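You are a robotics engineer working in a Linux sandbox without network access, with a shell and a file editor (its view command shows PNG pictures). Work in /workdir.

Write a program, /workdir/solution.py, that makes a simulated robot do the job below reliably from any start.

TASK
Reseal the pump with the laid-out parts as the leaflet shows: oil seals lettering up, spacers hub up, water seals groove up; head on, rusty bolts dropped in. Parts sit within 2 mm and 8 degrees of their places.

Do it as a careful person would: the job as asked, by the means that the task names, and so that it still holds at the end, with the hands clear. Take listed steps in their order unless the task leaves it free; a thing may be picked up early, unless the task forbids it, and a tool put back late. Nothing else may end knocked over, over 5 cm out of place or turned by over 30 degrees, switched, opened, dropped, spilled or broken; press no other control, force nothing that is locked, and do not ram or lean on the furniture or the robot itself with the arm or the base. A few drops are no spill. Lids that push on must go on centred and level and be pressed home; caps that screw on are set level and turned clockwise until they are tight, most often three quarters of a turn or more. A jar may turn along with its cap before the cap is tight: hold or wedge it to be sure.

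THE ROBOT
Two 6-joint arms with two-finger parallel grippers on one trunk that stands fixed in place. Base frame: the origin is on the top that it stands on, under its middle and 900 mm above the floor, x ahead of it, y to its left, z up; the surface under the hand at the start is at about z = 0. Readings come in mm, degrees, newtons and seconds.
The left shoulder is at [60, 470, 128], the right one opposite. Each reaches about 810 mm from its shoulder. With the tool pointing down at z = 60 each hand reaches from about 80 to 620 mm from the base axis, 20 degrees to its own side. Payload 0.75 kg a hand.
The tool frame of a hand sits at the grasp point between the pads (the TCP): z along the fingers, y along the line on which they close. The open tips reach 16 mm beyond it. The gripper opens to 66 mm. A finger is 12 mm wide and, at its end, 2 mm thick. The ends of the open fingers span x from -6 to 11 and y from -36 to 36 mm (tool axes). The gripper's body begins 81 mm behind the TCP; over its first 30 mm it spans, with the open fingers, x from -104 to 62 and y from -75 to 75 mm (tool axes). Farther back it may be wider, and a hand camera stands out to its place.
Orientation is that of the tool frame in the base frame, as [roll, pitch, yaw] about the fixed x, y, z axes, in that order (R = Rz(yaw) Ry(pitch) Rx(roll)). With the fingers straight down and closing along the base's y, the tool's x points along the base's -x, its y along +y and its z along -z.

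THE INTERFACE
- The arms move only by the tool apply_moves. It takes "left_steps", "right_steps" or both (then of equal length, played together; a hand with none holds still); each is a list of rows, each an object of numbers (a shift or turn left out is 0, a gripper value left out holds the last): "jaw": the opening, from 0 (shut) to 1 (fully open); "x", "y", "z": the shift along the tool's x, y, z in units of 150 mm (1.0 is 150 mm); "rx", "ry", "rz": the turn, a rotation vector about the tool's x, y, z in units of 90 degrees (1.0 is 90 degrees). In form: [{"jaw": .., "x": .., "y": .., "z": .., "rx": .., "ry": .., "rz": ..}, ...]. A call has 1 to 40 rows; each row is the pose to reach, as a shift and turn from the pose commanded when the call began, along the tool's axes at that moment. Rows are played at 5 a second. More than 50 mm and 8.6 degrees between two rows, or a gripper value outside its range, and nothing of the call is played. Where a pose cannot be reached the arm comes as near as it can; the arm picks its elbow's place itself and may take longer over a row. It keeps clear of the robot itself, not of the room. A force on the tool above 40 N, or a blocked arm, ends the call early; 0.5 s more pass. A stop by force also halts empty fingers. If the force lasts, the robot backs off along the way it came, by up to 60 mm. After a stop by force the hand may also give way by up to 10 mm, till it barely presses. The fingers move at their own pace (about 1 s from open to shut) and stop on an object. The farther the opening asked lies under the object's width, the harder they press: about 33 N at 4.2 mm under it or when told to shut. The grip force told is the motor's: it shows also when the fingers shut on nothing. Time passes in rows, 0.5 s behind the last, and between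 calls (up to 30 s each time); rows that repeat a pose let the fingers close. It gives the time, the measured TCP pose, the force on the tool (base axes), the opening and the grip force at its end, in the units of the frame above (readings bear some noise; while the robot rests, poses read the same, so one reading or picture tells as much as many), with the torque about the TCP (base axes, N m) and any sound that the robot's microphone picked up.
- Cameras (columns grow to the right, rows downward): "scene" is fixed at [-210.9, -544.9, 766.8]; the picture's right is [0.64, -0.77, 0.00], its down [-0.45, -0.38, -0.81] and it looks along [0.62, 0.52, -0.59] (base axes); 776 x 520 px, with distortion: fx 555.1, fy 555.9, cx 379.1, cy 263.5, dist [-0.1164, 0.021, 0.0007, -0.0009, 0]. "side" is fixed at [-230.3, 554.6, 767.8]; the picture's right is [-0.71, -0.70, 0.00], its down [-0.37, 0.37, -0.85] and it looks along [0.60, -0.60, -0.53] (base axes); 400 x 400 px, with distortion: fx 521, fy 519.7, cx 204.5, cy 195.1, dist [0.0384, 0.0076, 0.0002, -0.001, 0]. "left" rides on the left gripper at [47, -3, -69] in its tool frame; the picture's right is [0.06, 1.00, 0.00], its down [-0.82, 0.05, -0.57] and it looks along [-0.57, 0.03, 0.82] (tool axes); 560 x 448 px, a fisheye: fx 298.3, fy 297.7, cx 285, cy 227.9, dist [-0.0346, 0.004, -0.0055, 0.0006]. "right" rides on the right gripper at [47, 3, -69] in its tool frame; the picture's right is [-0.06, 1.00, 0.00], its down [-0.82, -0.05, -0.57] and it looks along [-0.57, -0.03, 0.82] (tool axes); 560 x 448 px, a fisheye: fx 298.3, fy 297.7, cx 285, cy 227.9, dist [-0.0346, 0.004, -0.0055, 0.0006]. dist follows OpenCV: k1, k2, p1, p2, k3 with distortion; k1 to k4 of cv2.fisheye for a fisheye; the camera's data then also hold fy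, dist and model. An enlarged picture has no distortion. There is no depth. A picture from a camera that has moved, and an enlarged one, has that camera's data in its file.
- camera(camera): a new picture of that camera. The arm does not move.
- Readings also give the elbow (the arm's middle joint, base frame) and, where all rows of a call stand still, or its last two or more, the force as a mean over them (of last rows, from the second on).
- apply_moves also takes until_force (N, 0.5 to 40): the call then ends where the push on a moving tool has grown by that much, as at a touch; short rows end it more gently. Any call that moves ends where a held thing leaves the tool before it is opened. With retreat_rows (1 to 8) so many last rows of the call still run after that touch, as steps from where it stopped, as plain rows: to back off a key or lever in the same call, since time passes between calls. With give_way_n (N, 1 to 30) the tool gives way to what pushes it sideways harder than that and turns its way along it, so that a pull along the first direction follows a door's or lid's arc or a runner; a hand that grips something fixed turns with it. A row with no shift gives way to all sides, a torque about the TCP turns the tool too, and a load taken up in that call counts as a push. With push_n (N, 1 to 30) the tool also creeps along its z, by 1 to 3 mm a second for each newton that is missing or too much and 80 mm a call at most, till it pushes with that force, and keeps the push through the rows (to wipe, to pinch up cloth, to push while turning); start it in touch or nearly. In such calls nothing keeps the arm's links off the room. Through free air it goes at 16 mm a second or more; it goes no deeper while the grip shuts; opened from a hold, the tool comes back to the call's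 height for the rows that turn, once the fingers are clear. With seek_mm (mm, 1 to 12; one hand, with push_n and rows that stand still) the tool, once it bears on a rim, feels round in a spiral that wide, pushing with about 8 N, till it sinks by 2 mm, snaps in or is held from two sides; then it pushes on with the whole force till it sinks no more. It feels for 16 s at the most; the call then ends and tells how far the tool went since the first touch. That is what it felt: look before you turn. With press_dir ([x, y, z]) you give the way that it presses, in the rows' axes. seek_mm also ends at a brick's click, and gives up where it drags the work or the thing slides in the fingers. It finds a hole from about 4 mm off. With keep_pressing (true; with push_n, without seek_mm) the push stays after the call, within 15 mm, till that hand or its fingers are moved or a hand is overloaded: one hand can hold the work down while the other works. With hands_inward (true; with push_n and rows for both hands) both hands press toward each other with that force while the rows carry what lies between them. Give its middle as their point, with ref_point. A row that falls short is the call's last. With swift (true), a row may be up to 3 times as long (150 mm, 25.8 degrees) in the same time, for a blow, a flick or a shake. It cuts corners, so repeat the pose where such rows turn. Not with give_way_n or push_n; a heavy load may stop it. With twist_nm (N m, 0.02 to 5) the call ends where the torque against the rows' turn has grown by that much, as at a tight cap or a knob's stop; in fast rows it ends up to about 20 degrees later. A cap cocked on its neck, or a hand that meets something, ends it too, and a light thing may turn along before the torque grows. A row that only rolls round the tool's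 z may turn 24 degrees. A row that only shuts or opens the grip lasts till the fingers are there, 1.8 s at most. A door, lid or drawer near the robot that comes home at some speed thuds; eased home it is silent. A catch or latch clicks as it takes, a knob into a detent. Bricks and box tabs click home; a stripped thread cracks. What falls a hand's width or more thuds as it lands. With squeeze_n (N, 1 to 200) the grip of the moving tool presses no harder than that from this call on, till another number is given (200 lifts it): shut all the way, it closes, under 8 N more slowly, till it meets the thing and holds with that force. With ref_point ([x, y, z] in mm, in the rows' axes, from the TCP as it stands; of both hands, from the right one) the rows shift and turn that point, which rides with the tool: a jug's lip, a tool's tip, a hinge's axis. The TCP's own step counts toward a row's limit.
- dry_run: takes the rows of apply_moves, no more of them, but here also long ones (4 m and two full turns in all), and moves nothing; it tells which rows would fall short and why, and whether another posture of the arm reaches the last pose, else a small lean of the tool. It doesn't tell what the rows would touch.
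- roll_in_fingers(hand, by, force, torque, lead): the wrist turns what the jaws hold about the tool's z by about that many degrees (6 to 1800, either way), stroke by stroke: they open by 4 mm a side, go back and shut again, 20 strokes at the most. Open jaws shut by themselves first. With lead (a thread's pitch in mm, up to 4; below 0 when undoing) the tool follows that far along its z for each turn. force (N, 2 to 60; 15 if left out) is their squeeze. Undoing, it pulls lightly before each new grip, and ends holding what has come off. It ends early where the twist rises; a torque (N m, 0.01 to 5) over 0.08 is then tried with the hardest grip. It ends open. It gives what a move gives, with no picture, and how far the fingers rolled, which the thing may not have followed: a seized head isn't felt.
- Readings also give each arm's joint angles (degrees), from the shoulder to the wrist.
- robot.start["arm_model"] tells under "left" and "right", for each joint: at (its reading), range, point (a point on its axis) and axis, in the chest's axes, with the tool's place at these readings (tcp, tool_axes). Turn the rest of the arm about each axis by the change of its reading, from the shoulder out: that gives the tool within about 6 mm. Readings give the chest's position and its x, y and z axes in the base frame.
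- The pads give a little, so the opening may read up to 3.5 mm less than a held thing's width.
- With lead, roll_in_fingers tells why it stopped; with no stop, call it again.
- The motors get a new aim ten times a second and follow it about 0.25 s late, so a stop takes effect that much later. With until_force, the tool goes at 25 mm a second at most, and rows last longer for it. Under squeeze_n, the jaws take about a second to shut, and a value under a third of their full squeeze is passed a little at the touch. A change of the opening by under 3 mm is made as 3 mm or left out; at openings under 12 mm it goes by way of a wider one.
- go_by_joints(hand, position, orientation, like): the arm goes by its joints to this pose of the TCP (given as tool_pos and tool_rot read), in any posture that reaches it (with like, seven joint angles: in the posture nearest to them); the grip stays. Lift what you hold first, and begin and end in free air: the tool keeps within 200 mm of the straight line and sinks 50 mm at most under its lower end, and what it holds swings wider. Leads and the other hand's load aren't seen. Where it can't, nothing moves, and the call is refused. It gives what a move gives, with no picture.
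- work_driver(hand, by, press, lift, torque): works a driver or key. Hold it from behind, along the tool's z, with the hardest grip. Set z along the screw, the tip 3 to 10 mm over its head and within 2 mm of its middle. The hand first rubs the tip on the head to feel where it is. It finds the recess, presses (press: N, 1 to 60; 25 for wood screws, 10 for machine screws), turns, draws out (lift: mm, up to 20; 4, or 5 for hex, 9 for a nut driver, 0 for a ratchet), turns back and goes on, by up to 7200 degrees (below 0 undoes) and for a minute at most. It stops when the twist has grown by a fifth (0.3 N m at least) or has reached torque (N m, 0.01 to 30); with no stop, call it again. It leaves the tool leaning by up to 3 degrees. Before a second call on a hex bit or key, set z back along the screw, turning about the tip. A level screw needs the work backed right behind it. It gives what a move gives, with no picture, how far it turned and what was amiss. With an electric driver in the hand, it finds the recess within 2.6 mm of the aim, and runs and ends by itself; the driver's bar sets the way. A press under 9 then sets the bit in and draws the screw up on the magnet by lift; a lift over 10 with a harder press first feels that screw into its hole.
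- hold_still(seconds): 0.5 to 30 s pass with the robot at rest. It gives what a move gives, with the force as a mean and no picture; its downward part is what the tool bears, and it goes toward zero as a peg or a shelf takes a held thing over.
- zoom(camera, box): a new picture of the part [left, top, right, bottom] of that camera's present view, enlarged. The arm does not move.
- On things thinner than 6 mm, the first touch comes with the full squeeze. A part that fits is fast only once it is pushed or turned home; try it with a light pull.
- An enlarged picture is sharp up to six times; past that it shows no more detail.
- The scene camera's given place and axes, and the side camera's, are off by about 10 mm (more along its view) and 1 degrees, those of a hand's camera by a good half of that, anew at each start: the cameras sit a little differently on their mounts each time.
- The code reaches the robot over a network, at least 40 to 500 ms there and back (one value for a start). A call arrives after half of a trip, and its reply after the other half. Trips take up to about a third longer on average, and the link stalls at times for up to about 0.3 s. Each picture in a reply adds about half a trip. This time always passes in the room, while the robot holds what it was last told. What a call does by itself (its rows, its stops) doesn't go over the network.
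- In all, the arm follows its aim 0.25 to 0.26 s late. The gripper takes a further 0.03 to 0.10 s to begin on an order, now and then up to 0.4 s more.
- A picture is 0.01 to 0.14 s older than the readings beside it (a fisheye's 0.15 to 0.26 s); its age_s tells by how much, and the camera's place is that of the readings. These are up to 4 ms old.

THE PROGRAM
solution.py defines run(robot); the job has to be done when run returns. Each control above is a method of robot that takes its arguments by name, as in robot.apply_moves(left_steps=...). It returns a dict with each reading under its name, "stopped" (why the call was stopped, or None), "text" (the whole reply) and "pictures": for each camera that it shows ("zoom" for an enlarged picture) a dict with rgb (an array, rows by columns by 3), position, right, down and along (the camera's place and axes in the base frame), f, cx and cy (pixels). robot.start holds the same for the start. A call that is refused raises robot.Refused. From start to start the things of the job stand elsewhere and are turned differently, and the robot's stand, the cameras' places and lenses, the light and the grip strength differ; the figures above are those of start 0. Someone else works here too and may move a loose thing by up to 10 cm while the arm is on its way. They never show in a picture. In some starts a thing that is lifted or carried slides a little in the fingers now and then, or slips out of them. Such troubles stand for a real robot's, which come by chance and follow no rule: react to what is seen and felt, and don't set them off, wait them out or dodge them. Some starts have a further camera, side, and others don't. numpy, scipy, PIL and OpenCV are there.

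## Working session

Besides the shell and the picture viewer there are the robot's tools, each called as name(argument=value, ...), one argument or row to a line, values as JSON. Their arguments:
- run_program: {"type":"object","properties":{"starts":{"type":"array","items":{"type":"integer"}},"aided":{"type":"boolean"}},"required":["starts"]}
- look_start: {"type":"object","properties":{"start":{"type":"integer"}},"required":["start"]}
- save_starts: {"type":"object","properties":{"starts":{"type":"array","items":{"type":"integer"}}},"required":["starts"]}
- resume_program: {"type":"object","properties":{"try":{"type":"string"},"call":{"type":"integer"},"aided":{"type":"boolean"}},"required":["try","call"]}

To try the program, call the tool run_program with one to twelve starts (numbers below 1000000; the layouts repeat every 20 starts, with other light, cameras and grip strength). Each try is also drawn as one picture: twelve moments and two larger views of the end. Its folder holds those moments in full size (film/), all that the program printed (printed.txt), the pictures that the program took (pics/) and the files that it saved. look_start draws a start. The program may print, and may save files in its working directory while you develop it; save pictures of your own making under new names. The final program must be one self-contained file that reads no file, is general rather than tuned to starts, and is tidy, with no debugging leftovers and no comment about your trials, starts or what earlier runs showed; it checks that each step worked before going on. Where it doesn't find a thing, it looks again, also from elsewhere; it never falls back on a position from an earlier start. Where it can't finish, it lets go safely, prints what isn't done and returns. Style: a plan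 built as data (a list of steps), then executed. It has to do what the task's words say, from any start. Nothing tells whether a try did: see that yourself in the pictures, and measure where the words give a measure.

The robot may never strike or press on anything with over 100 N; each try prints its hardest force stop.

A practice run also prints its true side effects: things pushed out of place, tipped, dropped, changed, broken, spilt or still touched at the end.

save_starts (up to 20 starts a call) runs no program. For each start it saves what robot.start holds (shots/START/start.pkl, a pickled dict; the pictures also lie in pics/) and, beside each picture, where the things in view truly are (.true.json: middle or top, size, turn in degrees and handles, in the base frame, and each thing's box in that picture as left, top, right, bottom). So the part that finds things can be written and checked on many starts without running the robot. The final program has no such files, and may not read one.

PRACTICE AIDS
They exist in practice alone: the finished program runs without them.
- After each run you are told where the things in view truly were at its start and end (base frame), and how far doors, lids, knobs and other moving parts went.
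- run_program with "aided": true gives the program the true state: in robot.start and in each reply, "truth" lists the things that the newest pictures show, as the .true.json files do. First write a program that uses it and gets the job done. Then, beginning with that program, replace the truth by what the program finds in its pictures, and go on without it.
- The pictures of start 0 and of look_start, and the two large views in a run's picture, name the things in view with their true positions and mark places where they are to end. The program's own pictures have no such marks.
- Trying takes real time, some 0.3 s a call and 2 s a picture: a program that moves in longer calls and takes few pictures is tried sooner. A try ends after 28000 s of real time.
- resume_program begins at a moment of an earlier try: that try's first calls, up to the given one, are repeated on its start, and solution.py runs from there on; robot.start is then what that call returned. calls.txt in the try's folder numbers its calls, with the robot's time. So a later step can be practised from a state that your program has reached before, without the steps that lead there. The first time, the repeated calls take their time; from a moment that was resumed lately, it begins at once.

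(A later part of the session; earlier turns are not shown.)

```bash
cd /workdir; for s in 74 77; do echo == $s; grep "RESULT \(oil\|water\|clean\|scuffed\)\|LOST" runs/040_start$s/out.txt | cut -c1-120; done; for s in $(seq 68 79); do echo "$s missed $(grep -c missed runs/040_start$s/out.txt) tries $(grep -c '\] try' runs/040_start$s/out.txt) settle $(grep -c '\] settle' runs/040_start$s/out.txt) plug $(grep -c '\] plug ' runs/040_start$s/out.txt) grip $(grep 'took head' runs/040_start$s/out.txt | head -1 | awk '{print $(NF-1)}') notheld $(grep -c 'not held' runs/040_start$s/out.txt) left $(grep -c 'left the tool' runs/040_start$s/out.txt) rubs $(grep -c '\] rub ' runs/040_start$s/out.txt) overpump $(grep -c 'over pump' runs/040_start$s/out.txt)"; done
```

```text
== 74
[86] RESULT oil seal 0 [-0.65 -1.   -0.41] tilt 3.21 -105 0.90
[110] RESULT oil seal 1 [-0.54 -0.46 -0.58] tilt 2.79 -93 0.92
[177] RESULT oil seal 2 [-0.55  0.84  5.62] tilt 1.76 104 0.42
[179] RESULT oil seal 2 [-1.13  3.41 12.89] tilt 41.54 106 0.47
[211] RESULT oil seal 2 [-0.35 -0.89 -0.55] tilt 2.73 -90 0.92
[245] RESULT scuffed spacer 0 [-0.72 -0.53  0.61] tilt 0.25 -103 0.85
[270] RESULT clean spacer 1 [ 0.43 -0.11  0.83] tilt 0.25 -159 0.86
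[304] RESULT clean spacer 2 [-0.42 -1.02  0.99] tilt 0.25 -99 0.87
[326] RESULT water seal 0 [-0.3  -0.39  0.12] tilt 5.14 -15 0.85
[334] RESULT water seal 0 [-0.36 -0.43 -0.62] tilt 0.50 124 0.84
[369] RESULT water seal 1 [-0.54 -0.27 -0.68] tilt 0.43 112 0.82
[389] LOST the water seal is not where it lay
[474] RESULT water seal 2 [-0.82  0.46 -0.18] tilt 4.01 64 0.85
[482] RESULT water seal 2 [-0.38 -0.24 -0.9 ] tilt 0.23 -154 0.86
== 77
[84] RESULT oil seal 0 [-0.61 -0.28 -0.75] tilt 2.89 76 0.74
[113] RESULT oil seal 1 [-0.26 -0.58 -0.53] tilt 2.97 80 0.74
[152] RESULT oil seal 2 [-0.18 -0.43 -1.24] tilt 2.28 -87 0.94
[173] RESULT scuffed spacer 0 [ 0.19 -0.72 -0.31] tilt 0.25 -16 0.92
[195] RESULT clean spacer 1 [-0.29 -1.11 -0.05] tilt 0.14 -14 0.86
[212] RESULT clean spacer 2 [-0.08 -0.46  0.08] tilt 0.17 -18 0.89
[237] RESULT water seal 0 [-0.37 -0.05  0.64] tilt 4.03 -124 0.88
[246] RESULT water seal 0 [-0.39  0.11 -0.45] tilt 0.09 -73 0.88
[273] RESULT water seal 1 [ 0.1  -0.11  0.23] tilt 5.65 -23 0.88
[280] RESULT water seal 1 [-0.32 -0.   -0.66] tilt 0.13 51 0.87
[321] RESULT water seal 2 [ 0.   -0.09  0.65] tilt 6.10 28 0.83
[331] RESULT water seal 2 [-0.35 -0.35 -0.91] tilt 0.38 63 0.85
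[379] LOST the bolt is not where it lay
68 missed 0 tries 5 settle 2 plug 0 grip 32.60 notheld 0 left 1 rubs 3 overpump 3
69 missed 0 tries 5 settle 3 plug 0 grip 33.10 notheld 0 left 3 rubs 0 overpump 3
70 missed 0 tries 5 settle 2 plug 0 grip 32.50 notheld 1 left 1 rubs 1 overpump 3
71 missed 1 tries 6 settle 2 plug 0 grip 33.30 notheld 0 left 3 rubs 0 overpump 3
72 missed 17 tries 20 settle 0 plug 0 grip 32.80 notheld 0 left 0 rubs 0 overpump 4
73 missed 1 tries 6 settle 4 plug 1 grip 22.50 notheld 0 left 0 rubs 0 overpump 2
74 missed 0 tries 5 settle 2 plug 0 grip 33.00 notheld 0 left 0 rubs 2 overpump 4
75 missed 0 tries 5 settle 2 plug 1 grip 22.10 notheld 0 left 0 rubs 3 overpump 2
76 missed 0 tries 5 settle 3 plug 1 grip 26.60 notheld 0 left 0 rubs 1 overpump 3
77 missed 1 tries 6 settle 2 plug 0 grip 33.20 notheld 0 left 0 rubs 3 overpump 3
78 missed 4 tries 9 settle 2 plug 0 grip 32.10 notheld 0 left 0 rubs 1 overpump 3
79 missed 0 tries 5 settle 2 plug 0 grip 33.00 notheld 0 left 0 rubs 2 overpump 3
```

```bash
cd /workdir; cat dev/multi.py; python dev/multi.py 3 0.6 040_start72:470,559,566,579,653,794 ; sed -n '/^\[559\]/,/^\[566\] missed/p' runs/040_start72/out.txt | cut -c1-120; grep -h "shank" runs/03[3-6]*/out.txt runs/040*/out.txt | awk '{print $3,$4}' | sort | uniq -c; grep "shank" runs/03[0-6]*/out.txt runs/040*/out.txt | grep -v "True 0.00\|start72" | head -30
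```

```text
import sys; sys.path.insert(0,'/workdir/dev')
from devlib import *
import cv2
cols,sc=int(sys.argv[1]),float(sys.argv[2]); ims=[]
for a in sys.argv[3:]:
    run,sel=a.split(':'); L=readlog(run); ns=[]
    for s in sel.split(','):
        b=s.split('-'); ns+=range(int(b[0]),min(int(b[-1])+1,len(L)))
    for n in ns:
        if L[n][2].get('pictures') and n:
            im=gam(list(dec(L[n][2])['pictures'].values())[0]['rgb']).copy()
            im=cv2.copyMakeBorder(im,0,max(0,560-im.shape[0]),0,max(0,560-im.shape[1]),0)[:560,:560].copy()
            cv2.putText(im,run.split('start')[1]+':'+str(n),(8,34),0,1.2,(0,80,255),3); ims.append(im)
show(ims,'/tmp/m.png',cols,sc)
[559] hold bolt [ 4.99  0.35 12.7 ] [ 0.45 -0.15  0.01] 10.20 0.56 jaw 8.70
[559] boss 3 [-1.26 -0.65 -0.26] 1.00 [65 1] [ 53.59  -4.83 122.13 -55.15  85.69 -38.72]
[559] try 0 0 1.80 4.50
[561] tip [ 1.43 -2.16 -2.24]
[562] tip [ 1.97 -1.09 -2.43]
[563] tip [ 0.52  1.31 -2.68]
[564] tip [-1.76  2.91 -7.16]
[565] tip [ -2.43  -0.94 -12.88]
[566] shank True 1.00
[566] missed
    153 True 0.00
      1 True 0.67
      1 True 0.83
     20 True 1.00
runs/031_start52/out.txt:[580] shank True 0.33
runs/031_start57/out.txt:[467] shank True 0.17
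runs/033_start51/out.txt:[628] shank True 1.00
runs/033_start51/out.txt:[638] shank True 0.67
runs/033_start51/out.txt:[650] shank True 1.00
runs/033_start51/out.txt:[663] shank True 1.00
runs/040_start78/out.txt:[505] shank True 1.00
runs/040_start78/out.txt:[516] shank True 1.00
runs/040_start78/out.txt:[527] shank True 1.00
```

View /tmp/m.png

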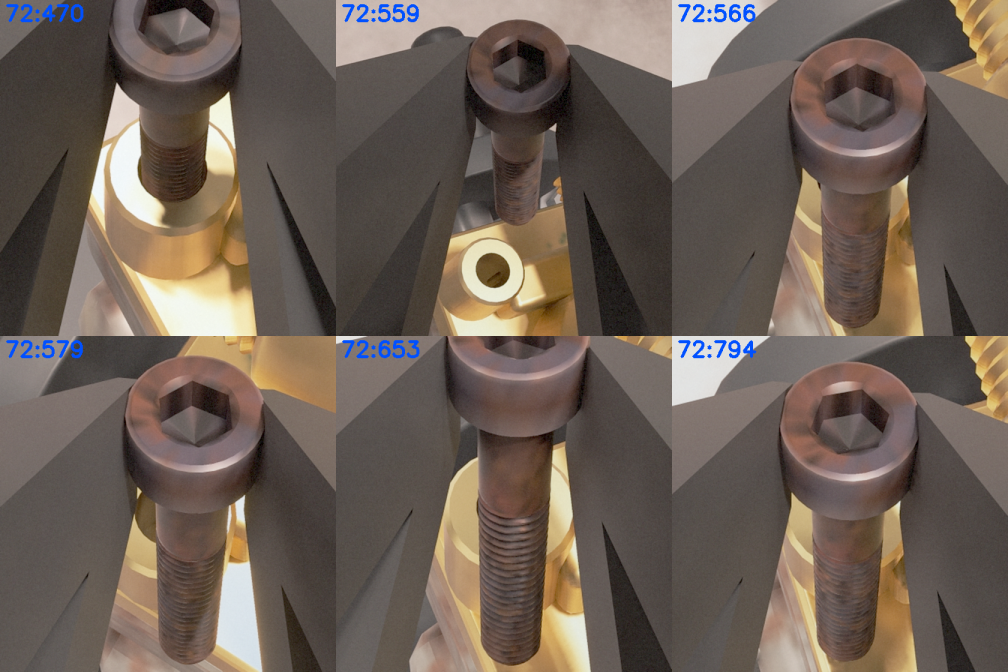

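```bash
cd /workdir; sed -n '/STEP bolt in boss 4/,/^\[582\] try/p' runs/040_start72/out.txt | cut -c1-140; echo; sed -n '/STEP bolt in boss 3/,/STEP bolt in boss 4/p' runs/040_start72/out.txt | grep "tip\|hold\|boss" | cut -c1-140; echo 78; sed -n '/^\[49[0-9]\]/,/^\[54[0-9]\] shank/p' runs/040_start78/out.txt | cut -c1-140; echo 51;  sed -n '/^\[61[5-9]\]/,/^\[67[0-9]\] shank/p' runs/033_start51/out.txt | grep "hold\|boss\|shank"| cut -c1-140
```

```text
[546] === STEP bolt in boss 4 t 1114 real 2208
[548] relocate bolt [370.41 127.03   6.91] [-2.57 -3.97  0.57] 87.82 0.61 False
[555] down [ 0.85 -0.57  0.91] left -181.55 -35 0
[559] hold bolt [ 4.99  0.35 12.7 ] [ 0.45 -0.15  0.01] 10.20 0.56 jaw 8.70
[559] boss 3 [-1.26 -0.65 -0.26] 1.00 [65 1] [ 53.59  -4.83 122.13 -55.15  85.69 -38.72]
[559] try 0 0 1.80 4.50
[561] tip [ 1.43 -2.16 -2.24]
[562] tip [ 1.97 -1.09 -2.43]
[563] tip [ 0.52  1.31 -2.68]
[564] tip [-1.76  2.91 -7.16]
[565] tip [ -2.43  -0.94 -12.88]
[566] shank True 1.00
[566] missed
[569] hold bolt [ 5.1   0.76 12.88] [0.1  0.41 0.18] 1.71 0.55 jaw 8.70
[569] boss 3 [-1.1   0.34 -0.  ] 0.48 [30 1] [ 40.77 -28.53 137.59 -49.57  50.42 -79.28]
[569] try 1 0 2.40 5.50
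[575] tip [-0.95 -1.97 -7.28]
[576] tip [ -0.53   2.17 -10.42]
[577] tip [-0.38  0.69 -7.37]
[578] tip [ -1.1   -1.56 -12.72]
[579] shank True 0.83
[579] missed
[582] hold bolt [ 5.13  0.71 12.92] [ 0.03 -0.05  0.03] 2.48 0.65 jaw 8.70
[582] boss 3 [-0.94  0.89 -0.02] 0.68 [20 1] [ 33.83 -33.08 141.28 -44.4   38.71 -94.94]
[582] try 2 1.00 1.80 4.50

[511] === STEP bolt in boss 3 t 1041 real 2072
[533] hold bolt [ 3.99  0.87 12.19] [-0.2   0.37 -0.67] 1.01 0.61 jaw 8.70
[533] boss 2 [ 0.69 -1.15 -0.15] 1.00 [80 1] [ 60.    18.32  90.78 -44.75 105.43 -31.6 ]
[537] tip [-0.24 -1.12 -3.56]
[538] tip [ 0.52 -1.44 -4.39]
[539] tip [ 1.05 -0.07 -4.79]
[540] tip [ 0.55  1.97 -7.07]
[541] tip [ -0.55   0.18 -11.53]
[546] === STEP bolt in boss 4 t 1114 real 2208
78
[492] tip [ 1.52 -2.4  -1.19]
[493] tip [ 1.63 -1.83 -1.39]
[494] tip [ 1.48  0.53 -2.08]
[495] tip [ 2.16  0.13 -2.25]
[496] tip [ 7.71 -2.42 -4.57]
[496] missed
[499] hold bolt [ 4.27  0.78 13.11] [0.01 0.01 0.07] 10.69 0.53 jaw 8.70
[499] boss 3 [ 0.14 -0.07  0.06] 0.64 [65 1] [ 57.86  -4.3  117.74 -48.09  81.11 -37.52]
[499] try 1 0 2.40 5.50
[501] tip [ 0.59 -2.81 -4.87]
[502] tip [-0.05  0.48 -6.68]
[503] tip [-0.55  1.06 -6.56]
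[504] tip [ -1.06  -0.47 -11.76]
[505] shank True 1.00
[505] missed
[508] hold bolt [ 4.37  0.32 13.19] [ 0.11 -0.46  0.07] 2.47 0.54 jaw 8.70
[508] boss 3 [ 0.07 -0.17  0.  ] 0.88 [65 1] [ 60.53   1.67 116.7  -53.79  88.   -31.72]
[508] try 2 1.00 1.80 4.50
[512] tip [ 1.13 -0.33 -5.23]
[513] tip [ 0.81  0.16 -6.35]
[514] tip [ 0.71  1.33 -6.93]
[515] tip [  0.01  -0.64 -11.59]
[516] shank True 1.00
[516] missed
[519] hold bolt [ 4.37  0.45 13.13] [-0.    0.14 -0.05] 3.55 0.48 jaw 8.70
[519] boss 3 [-0.11 -0.32  0.11] 0.70 [60 1] [ 60.39  -1.38 119.15 -53.87  84.5  -35.76]
[519] try 3 -1.00 1.80 4.50
[523] tip [-1.59 -1.41 -5.07]
[524] tip [-0.82  0.92 -6.76]
[525] tip [-1.32  0.13 -6.84]
[526] tip [ -1.4   -0.89 -11.61]
[527] shank True 1.00
[527] missed
[530] put down [244.25 207.31   6.97] [ 0.78 -3.36  0.21]
[534] relocate bolt [240.91 207.66   7.44] [-3.34  0.34  0.47] 88.41 0.69 False
[536] down [ 0.97 -0.03 -0.43] left -1.27 -35 0
[540] hold bolt [ 3.47  0.85 12.31] [-0.82  0.35 -0.36] 1.29 0.64 jaw 8.70
[540] boss 3 [0.28 0.24 0.01] 1.00 [65 1] [ 59.16   1.95 114.41 -50.68  88.66 -35.75]
[540] try 4 0 1.80 4.50
[545] tip [ 0.03 -1.2  -0.42]
[546] tip [ 0.31 -0.74 -0.48]
[547] tip [ 0.28  0.05 -2.66]
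[548] tip [ 0.21  0.87 -6.68]
[549] tip [ -0.22  -0.42 -11.76]
[550] shank True 0.00
[554] standing 0.22 0.37
[554] RESULT bolt 3 standing
[554] === STEP bolt in boss 5 t 1080 real 2049
[556] relocate bolt [435.39  67.14   6.69] [ 1.5  -1.09 -0.29] 87.07 0.85 False
[559] down [ 1.24 -1.35  1.38] left 353.34 -5 0
[563] put down [413.64  77.42   6.97] [ 1.71 -1.98 -0.53]
[568] relocate bolt [413.87  78.51   8.07] [0.23 1.09 1.09] 87.38 0.68 False
[574] down [ 0.04 -0.47  0.13] left 31.51 -35 0
[579] hold bolt [ 4.43  0.69 12.74] [ 0.13  0.19 -0.23] 0.80 0.78 jaw 8.70
[579] boss 4 [ 0.06 -1.92  0.07] 0.99 [50 1] [ 64.74   0.76 115.51 -54.37  81.29 -40.94]
[579] try 0 0 1.80 4.50
[582] tip [ 0.06 -0.89 -4.4 ]
[583] tip [-0.08 -1.01 -5.18]
[584] tip [ 0.06 -0.54 -5.35]
[585] tip [ 0.01  0.76 -5.53]
[586] tip [-0.17  2.57 -5.91]
[587] tip [  0.43   0.79 -10.96]
[588] shank True 0.00
[592] standing 0.81 0.30
[592] RESULT bolt 4 down
[592] === STEP all bolts down t 1159 real 2212
[592] settle 0 [0 1 2 3 4]
[593] standing 0.81 0.29
[595] standing 0.24 0.40
[598] round tower [ 0.39 -0.8  -0.23]
[600] took head left 25.50 [-0.24  0.26 -0.35] 31.80 1171.20
[606] settle 1 [0 1 2 3]
[608] standing 0.61 0.26
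[610] standing 0.88 0.29
[613] standing 0.84 0.45
[615] standing 0.91 0.34
51
[619] hold bolt [ 3.45  0.   12.42] [-0.39 -0.5  -0.42] 10.89 0.60 jaw 8.60
[619] boss 3 [ 0.25 -2.58  0.22] 1.00 [65 1] [ 61.81   8.79 105.32 -49.45  93.04 -38.92]
[628] shank True 1.00
[631] hold bolt [ 3.76  0.25 12.64] [0.31 0.24 0.22] 3.21 0.55 jaw 8.80
[631] boss 3 [-0.16  0.01  0.07] 0.57 [60 1] [ 60.55  -0.39 112.1  -46.9   80.14 -44.05]
[638] shank True 0.67
[641] hold bolt [ 3.53  0.13 12.45] [-0.23 -0.12 -0.19] 0.34 0.55 jaw 8.80
[641] boss 3 [-0.09 -0.21  0.06] 0.68 [60 1] [ 61.32   1.53 111.4  -48.49  82.82 -42.64]
[650] shank True 1.00
[653] hold bolt [ 3.45  0.18 12.4 ] [-0.08  0.05 -0.05] 1.50 0.61 jaw 8.80
[653] boss 3 [-0.17 -0.13  0.01] 0.51 [60 1] [ 61.42   1.61 111.14 -48.46  83.25 -43.07]
[663] shank True 1.00
[677] hold bolt [ 4.94  0.33 12.13] [ 0.1  -0.17 -0.28] 0.70 0.65 jaw 8.80
[677] boss 3 [-0.09  0.04  0.17] 1.00 [65 1] [ 61.71   9.32 104.76 -48.47  92.96 -39.58]
[688] shank True 0.00
[692] === STEP bolt in boss 5 t 1673 real 2617 cpu 75
[718] hold bolt [ 3.54  0.28 13.06] [ 0.   -0.22 -0.3 ] 0.17 0.58 jaw 8.60
[718] boss 4 [ 0.35 -2.38  0.17] 0.89 [40 1] [ 67.08   3.71 111.46 -55.83  78.4  -49.92]
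[727] shank True 0.00
```

```bash
cd /workdir; for r in runs/036* runs/040*; do awk -v r=$r '/STEP bolt/{new=1} /hold bolt/{h=$0} /\] boss /{b=$0} /\] try/{t=$3} /missed/{print r,"MISS",t,h,b} /RESULT bolt/{print r,"ok",t,h,b}' $r/out.txt; done | python3 -c "
import sys,re
for l in sys.stdin:
    w=l.split(); m=re.search(r'\] ([\d.]+) ([\d.]+) jaw',l); b=re.search(r'boss (\d) \[[^\]]*\] ([\d.]+) (\[[^\]]*\]) (\[[^\]]*\])',l)
    if '72' in w[0] and w[1]=='MISS' and w[2] not in ('0','4'): continue
    if w[1]=='MISS' or float(m[1])>3.5 or b[1]=='3': print(w[0][5:].replace('start',''),w[1],w[2],'ang',m[1],'sh',m[2],'boss',b[1],b[2],b[3],re.sub(' +',' ',b[4]))
"
```

```text
036_35 ok 0 ang 0.71 sh 0.67 boss 3 1.00 [65 1] [ 62.01 9.2 104.85 -49.29 92.91 -36.77]
036_48 MISS 0 ang 1.70 sh 0.65 boss 2 1.00 [60 1] [ 63.21 8.52 105.73 -53.31 92.05 -39.03]
036_48 MISS 0 ang 2.94 sh 0.65 boss 3 0.92 [65 1] [ 53.07 -4.05 122.64 -56.35 85.72 -38.02]
036_48 MISS 1 ang 3.69 sh 0.64 boss 3 0.79 [-75 -1] [ -9.66 -18.89 135.79 56.32 64.68 54.46]
036_48 ok 2 ang 4.65 sh 0.72 boss 3 0.97 [60 1] [ 53.52 -6.26 125.55 -58.34 83.02 -40.32]
036_51 ok 0 ang 4.59 sh 0.65 boss 0 0.93 [-120 1] [ 21.54 38.56 57.8 51.92 103.63 90.23]
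036_51 ok 0 ang 1.44 sh 0.57 boss 3 1.00 [55 1] [ 63.15 3.33 112.17 -52.54 85.47 -42.97]
036_60 MISS 0 ang 1.26 sh 0.62 boss 2 0.90 [55 1] [ 70.71 21.57 85.32 -53.66 95.67 -40.77]
036_60 ok 0 ang 0.99 sh 0.67 boss 3 0.88 [65 1] [ 63.61 9.51 103.64 -52.89 93.53 -34.34]
036_61 ok 0 ang 0.72 sh 0.55 boss 3 0.97 [65 1] [ 63.17 10.62 102.66 -54.3 94.83 -37.19]
036_61 MISS 0 ang 1.24 sh 0.64 boss 4 0.94 [60 1] [ 67.26 16.26 94.48 -55.02 95.62 -39.78]
036_62 ok 0 ang 1.29 sh 0.57 boss 3 1.00 [60 1] [ 62.97 6.9 108.14 -53.17 90.66 -36.05]
036_63 ok 0 ang 0.64 sh 0.80 boss 3 1.00 [50 1] [ 63.62 1.19 115.34 -53.11 82.43 -38.66]
036_65 ok 0 ang 1.04 sh 0.68 boss 3 1.00 [60 1] [ 60.44 6.69 108.37 -47.29 90.19 -35.6 ]
036_66 MISS 0 ang 1.88 sh 0.69 boss 3 1.00 [55 1] [ 62.36 4.45 110.46 -53.26 87.16 -41.02]
036_66 ok 1 ang 2.31 sh 0.65 boss 3 0.94 [65 1] [ 62.02 8.92 105.22 -51.02 93.38 -35.17]
036_67 ok 0 ang 1.41 sh 0.71 boss 3 1.00 [55 1] [ 64.42 2.79 112.82 -52.61 83.6 -38.08]
040_68 ok 0 ang 1.30 sh 0.47 boss 3 1.00 [60 1] [ 53.22 -6.17 124.91 -58.25 82.68 -39.96]
040_69 ok 0 ang 1.22 sh 0.78 boss 3 1.00 [50 1] [ 61.51 1.84 113.97 -52.58 83.78 -47.13]
040_70 ok 0 ang 0.51 sh 0.70 boss 3 1.00 [45 1] [ 67.09 5.62 109.69 -53.64 80.5 -38.96]
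040_71 MISS 0 ang 0.95 sh 0.67 boss 3 1.00 [60 1] [ 62.12 5.92 108.86 -50.85 89.23 -40.97]
040_71 ok 1 ang 1.99 sh 0.63 boss 3 0.94 [60 1] [ 62.24 6.36 108.89 -51.5 89.08 -40.38]
040_72 MISS 0 ang 1.57 sh 0.63 boss 1 1.00 [-95 1] [-6.99 18.59 90.42 45.13 99.42 80.59]
040_72 MISS 0 ang 10.20 sh 0.56 boss 3 1.00 [65 1] [ 53.59 -4.83 122.13 -55.15 85.69 -38.72]
040_72 MISS 4 ang 9.33 sh 0.65 boss 3 1.00 [65 1] [ 53.91 -5.14 122.96 -55.04 85.57 -38.09]
040_73 MISS 0 ang 4.25 sh 0.62 boss 3 1.00 [60 1] [ 57.73 -0.78 117.36 -52.78 86.64 -33.82]
040_73 ok 1 ang 4.69 sh 0.64 boss 3 0.87 [65 1] [ 58.39 -0.48 117.08 -53.07 86.82 -28.4 ]
040_74 ok 0 ang 1.55 sh 0.69 boss 3 1.00 [65 1] [ 53.76 -5.52 122.17 -54.75 84.82 -36.93]
040_75 ok 0 ang 0.69 sh 0.68 boss 3 1.00 [60 1] [ 63.2 6.47 108.5 -51.6 89.96 -37.8 ]
040_76 ok 0 ang 1.44 sh 0.66 boss 3 1.00 [60 1] [ 63.13 5.03 109.78 -49.5 87.5 -36.81]
040_77 MISS 0 ang 1.45 sh 0.76 boss 2 0.97 [45 1] [ 67.09 6.88 108.08 -53.78 80.93 -39.52]
040_77 ok 0 ang 0.54 sh 0.69 boss 3 0.97 [65 1] [ 57.51 1.66 114.23 -49.15 88.45 -33.75]
040_78 MISS 0 ang 8.67 sh 0.63 boss 3 1.00 [65 1] [ 58.68 1.19 114.79 -50.17 88.19 -36.7 ]
040_78 MISS 1 ang 10.69 sh 0.53 boss 3 0.64 [65 1] [ 57.86 -4.3 117.74 -48.09 81.11 -37.52]
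040_78 MISS 2 ang 2.47 sh 0.54 boss 3 0.88 [65 1] [ 60.53 1.67 116.7 -53.79 88. -31.72]
040_78 MISS 3 ang 3.55 sh 0.48 boss 3 0.70 [60 1] [ 60.39 -1.38 119.15 -53.87 84.5 -35.76]
040_78 ok 4 ang 1.29 sh 0.64 boss 3 1.00 [65 1] [ 59.16 1.95 114.41 -50.68 88.66 -35.75]
040_79 ok 0 ang 0.43 sh 0.66 boss 3 1.00 [65 1] [ 61.3 9.76 104.48 -50.44 94.13 -33.74]
```

```bash
cd /workdir; ls dev dev/src; wc -l dev/src/*; cat dev/src/k_bolts.py
```

```text
dev:
__pycache__
b_shank.py
b_stand.py
b_view.py
ba.py
boltlib.py
build.py
calls.py
devlib.py
exp1.py
exp10.py
exp11.py
exp12.py
exp13.py
exp14.py
exp15.py
exp2.py
exp3.py
exp3b.py
exp4.py
exp4b.py
exp5.py
exp6.py
exp7.py
exp8.py
exp9.py
fake.py
fitshape.py
fr.py
gauge.py
geo.py
holds.py
joints.py
kfit.py
kin.py
lag.py
lib0.py
lint.py
mapdev.py
multi.py
old_edges.py
pics.py
src
src_025
src_026
sub.py
t_bolt.py
t_hop.py
t_insp.py
t_map.py
t_plan.py

dev/src:
a_core.py
b_edges.py
c_parts.py
d_map.py
e_see.py
f_bench.py
g_stock.py
h_handle.py
i_rings.py
j_head.py
k_bolts.py
z_plan.py
   686 dev/src/a_core.py
   182 dev/src/b_edges.py
   160 dev/src/c_parts.py
   123 dev/src/d_map.py
   227 dev/src/e_see.py
   118 dev/src/f_bench.py
   201 dev/src/g_stock.py
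   256 dev/src/h_handle.py
   176 dev/src/i_rings.py
   300 dev/src/j_head.py
   150 dev/src/k_bolts.py
    73 dev/src/z_plan.py
  2652 total
# ---------------------------------------------------------------- dropping the bolts in

BOLT_TILT = 18.0
# Places of a bolt's tip at a boss: mm toward its low side, mm up, share of the tilt.
SIGHTED, DIPPED, SUNK = (10, 32, 1), (-1.8, -2.5, 1), (0, -12, 0)
# Where the tip is set down, try after try: mm aside, mm short of the hole's middle, mm pressed.
BOLT_TRIES = [(0, 1.8, 4.5), (0, 2.4, 5.5), (1.0, 1.8, 4.5), (-1.0, 1.8, 4.5)]
STANDING_BOLT = BOSS_HEIGHT + 16


class BoltFitter(HeadFitter):
    """Drops bolts into the head's bosses."""

    @property
    def head(self):
        return next(part for part in self.parts if part.kind == "head")

    def bolt_over(self, part, boss, way, side, beyond, up, share):
        """The tool's pose that holds a bolt's tip over a boss.

        The bolt leans toward one finger, for it would swivel if it leant any other way.
        """
        low, rot = side * rot_z(way)[:, 1], attitude(way + 180)
        rot = turn(np.cross(UP, low) * share * BOLT_TILT) @ swing(rot @ part.hold.rot[:, 2], UP) @ rot
        return pose_at(boss + beyond * low + up * UP, part.hold(-BOLT_LENGTH * UP), rot)

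    def approach(self, part, boss):
        """The hand's heading and the side to which the bolt leans; None if this grip allows none."""
        def nearness(option):
            poses = option[1]
            tilted, deep = (self.head.pose.inv() @ pose for pose in poses[1:])
            gaps = [gap_to_head(tilted(finger_points(10)), STANDING_BOLT).min() - 4,
                    gap_to_head(tilted(part.hold(np.outer((3, -3, -9, -15), UP)))).min() - 9,
                    gap_to_head(deep(finger_points(14)), STANDING_BOLT).min() - 1]
            clear = min(gaps) > -3.7 and all(clearance.clear(pose(BODY), 5) for pose in poses)
            return 4 * sum(max(0, 1.5 - gap) for gap in gaps) if clear else math.inf

        arm, clearance, options = self.left, Clearance(self.bench, 14), []
        for way, side in product(range(-180, 180, 5), (-1, 1)):
            poses = [self.bolt_over(part, boss, way, side, *step) for step in (SIGHTED, DIPPED, SUNK)]
            options.append((0.5 * sum(arm.strain(arm.joints(pose)) for pose in poses), poses, way, side))
        best = cheapest(options, nearness)
        return best and best[2:]

    def sight_bolt(self, part, index):
        """Measure the held bolt and its boss in one picture; gives the approach, or None for a poor grip."""
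        arm, boss = self.left, self.bosses[index]
        approach = self.approach(part, boss)
        if approach is None:
            return None
        self.go(arm, self.bolt_over(part, boss, *approach, *SIGHTED), load=load_points(part))
        self.check_held(part, arm)
        picture = arm.zoom(np.r_[[boss], arm.true_pose()(load_points(part))], 10)
        if self.measure_hold(part, arm, picture) < HELD or not suits_fitting(part):
            return None
        fit = see_boss(picture, boss, 4.5)
        note("boss", index, fit.pose.p - boss, fit.share, approach, arm.q)
        if fit.share > 0.6:
            boss[:] = fit.pose.p
        return approach

    def hook_in(self, part, index, approach, attempt):
        """Dip the low edge of a bolt's tip into a boss, draw it across and stand it up; gives whether it is in."""
        arm, boss, tip = self.left, self.bosses[index], part.hold(-BOLT_LENGTH * UP)
        aside, back, press = BOLT_TRIES[attempt % len(BOLT_TRIES)]
        at = partial(self.bolt_over, part, boss + aside * rot_z(approach[0])[:, 0], *approach)
        outward = unit((boss - arm.kin.shoulder) * [1, 1, 0])

        def beyond_and_up():
            offset = (arm.true_pose()(tip) - boss) @ rot_z(approach[0])
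            note("tip", offset * [1, approach[1], 1])
            return approach[1] * offset[1], offset[2]

        note("try", attempt, aside, back, press)
        arm.move(at(3 - back, 12, 1), at(-back, 8, 1), at(-back, 5, 1), pace=5)
        arm.align(tip, at(-back, 0, 1)(tip) - 0.6 * outward, 0.7, 4)
        arm.lower(tip, boss[2] - press, 1.5, rest=2)
        up = beyond_and_up()[1]
        for draw in (1, 2.5, 4.5, 7):
            arm.drag(tip, at(draw, min(up - 2, -press), 1)(tip))
            beyond, up = beyond_and_up()
            if beyond > -0.2:
                break
        arm.move(at(draw + 1, -5, 0.5), at(draw + 0.5, -7, 0), pace=1.5, rest=2)
        if beyond_and_up()[1] < -1.5:
            arm.move(at(*SUNK), pace=1.5, rest=2)
            if beyond_and_up()[1] < -6.5 and shank_in_boss(arm.zoom(boss, 16), boss):
                return True
        note("missed")
        arm.move(at(0, 8, 0), at(3, 18, 0.5), pace=5)
        return False

    def bolt_state(self, index):
        """Look at the bolt in a boss from where it was let go."""
        arm, boss, view = self.left, self.bosses[index], self.bolt_views[index]
        if norm(arm.true_pose().p - view.p) > 8:
            self.go(arm, view, 30)
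        return see_dropped_bolt(arm.zoom(boss + 12 * UP, 24), boss)

    def drop_bolt(self, part, index):
        arm = self.left
        self.bosses.setdefault(index, self.head.pose(HOLES[index] + BOSS_HEIGHT * UP))
        for attempt in range(4 * len(BOLT_TRIES)):
            if part.hold is None:
                self.fetch(part)
            approach = self.sight_bolt(part, index)
            if approach and self.hook_in(part, index, approach, attempt):
                break
            if approach is None or (attempt + 1) % len(BOLT_TRIES) == 0:
                self.check_held(part, arm)
                self.put_down(part, arm)
        else:
            raise Failed("the bolt does not go into its hole")
        arm.grip(14)
        part.hold, part.pose = None, Pose(self.bosses[index], LEVEL)
        above = arm.true_pose().shifted(14 * UP)
        arm.move(above, above.shifted(-42 * rot_z(approach[0])[:, 0]), pace=8)
        arm.grip(30)
        self.bolt_views[index] = arm.true_pose()
        state = self.bolt_state(index)
        note("RESULT bolt", index, state)
        if state == "empty":
            raise Lost("the bolt is not in its hole")

    def work_head_about(self, end, attempt):
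        """Twist the head to and fro by an outer tower, drawing it every way in turn, each time a little harder."""
        arm, phase = self.left, np.linspace(0, 2 * math.pi, 81)[1:]
        self.close_on_tower(self.head, arm, tower_grasp(-90, -5).shifted(30 * end * EY))
        start, way = arm.true_pose(), phase / 2 + attempt
        out = rot_z(heading(start.p - arm.kin.shoulder)) * min(1 + 0.3 * attempt, 2.2)
        petals = np.sin(2.5 * phase)[:, None] * np.c_[4 * np.cos(way), 11 * np.sin(way), 0 * way]
        arm.move(*[pose_at(start(TIP) + out @ petal, TIP, rot_z(twist) @ start.rot)
                   for petal, twist in zip(petals, 2 * np.sin(10 * phase))], rest=2)
        arm.relax()
        self.head.hold = None
        arm.grip(38)
        arm.rise(30)

    def settle_bolts(self):
        """Bolts stand on the pump's top where the head sits a little off; work it about till all have dropped."""
        standing = sorted(self.bolt_views)
        for attempt in range(16):
            note("settle", attempt, standing)
            while standing and self.bolt_state(standing[-1]) == "down":
                standing.pop()
            if not standing:
                return
            end = np.sign(HOLES[standing[-1], 1])
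            self.work_head_about(end if end and attempt % 3 < 2 else (-1) ** attempt, attempt)
        raise Failed("not all bolts drop into the pump")
```

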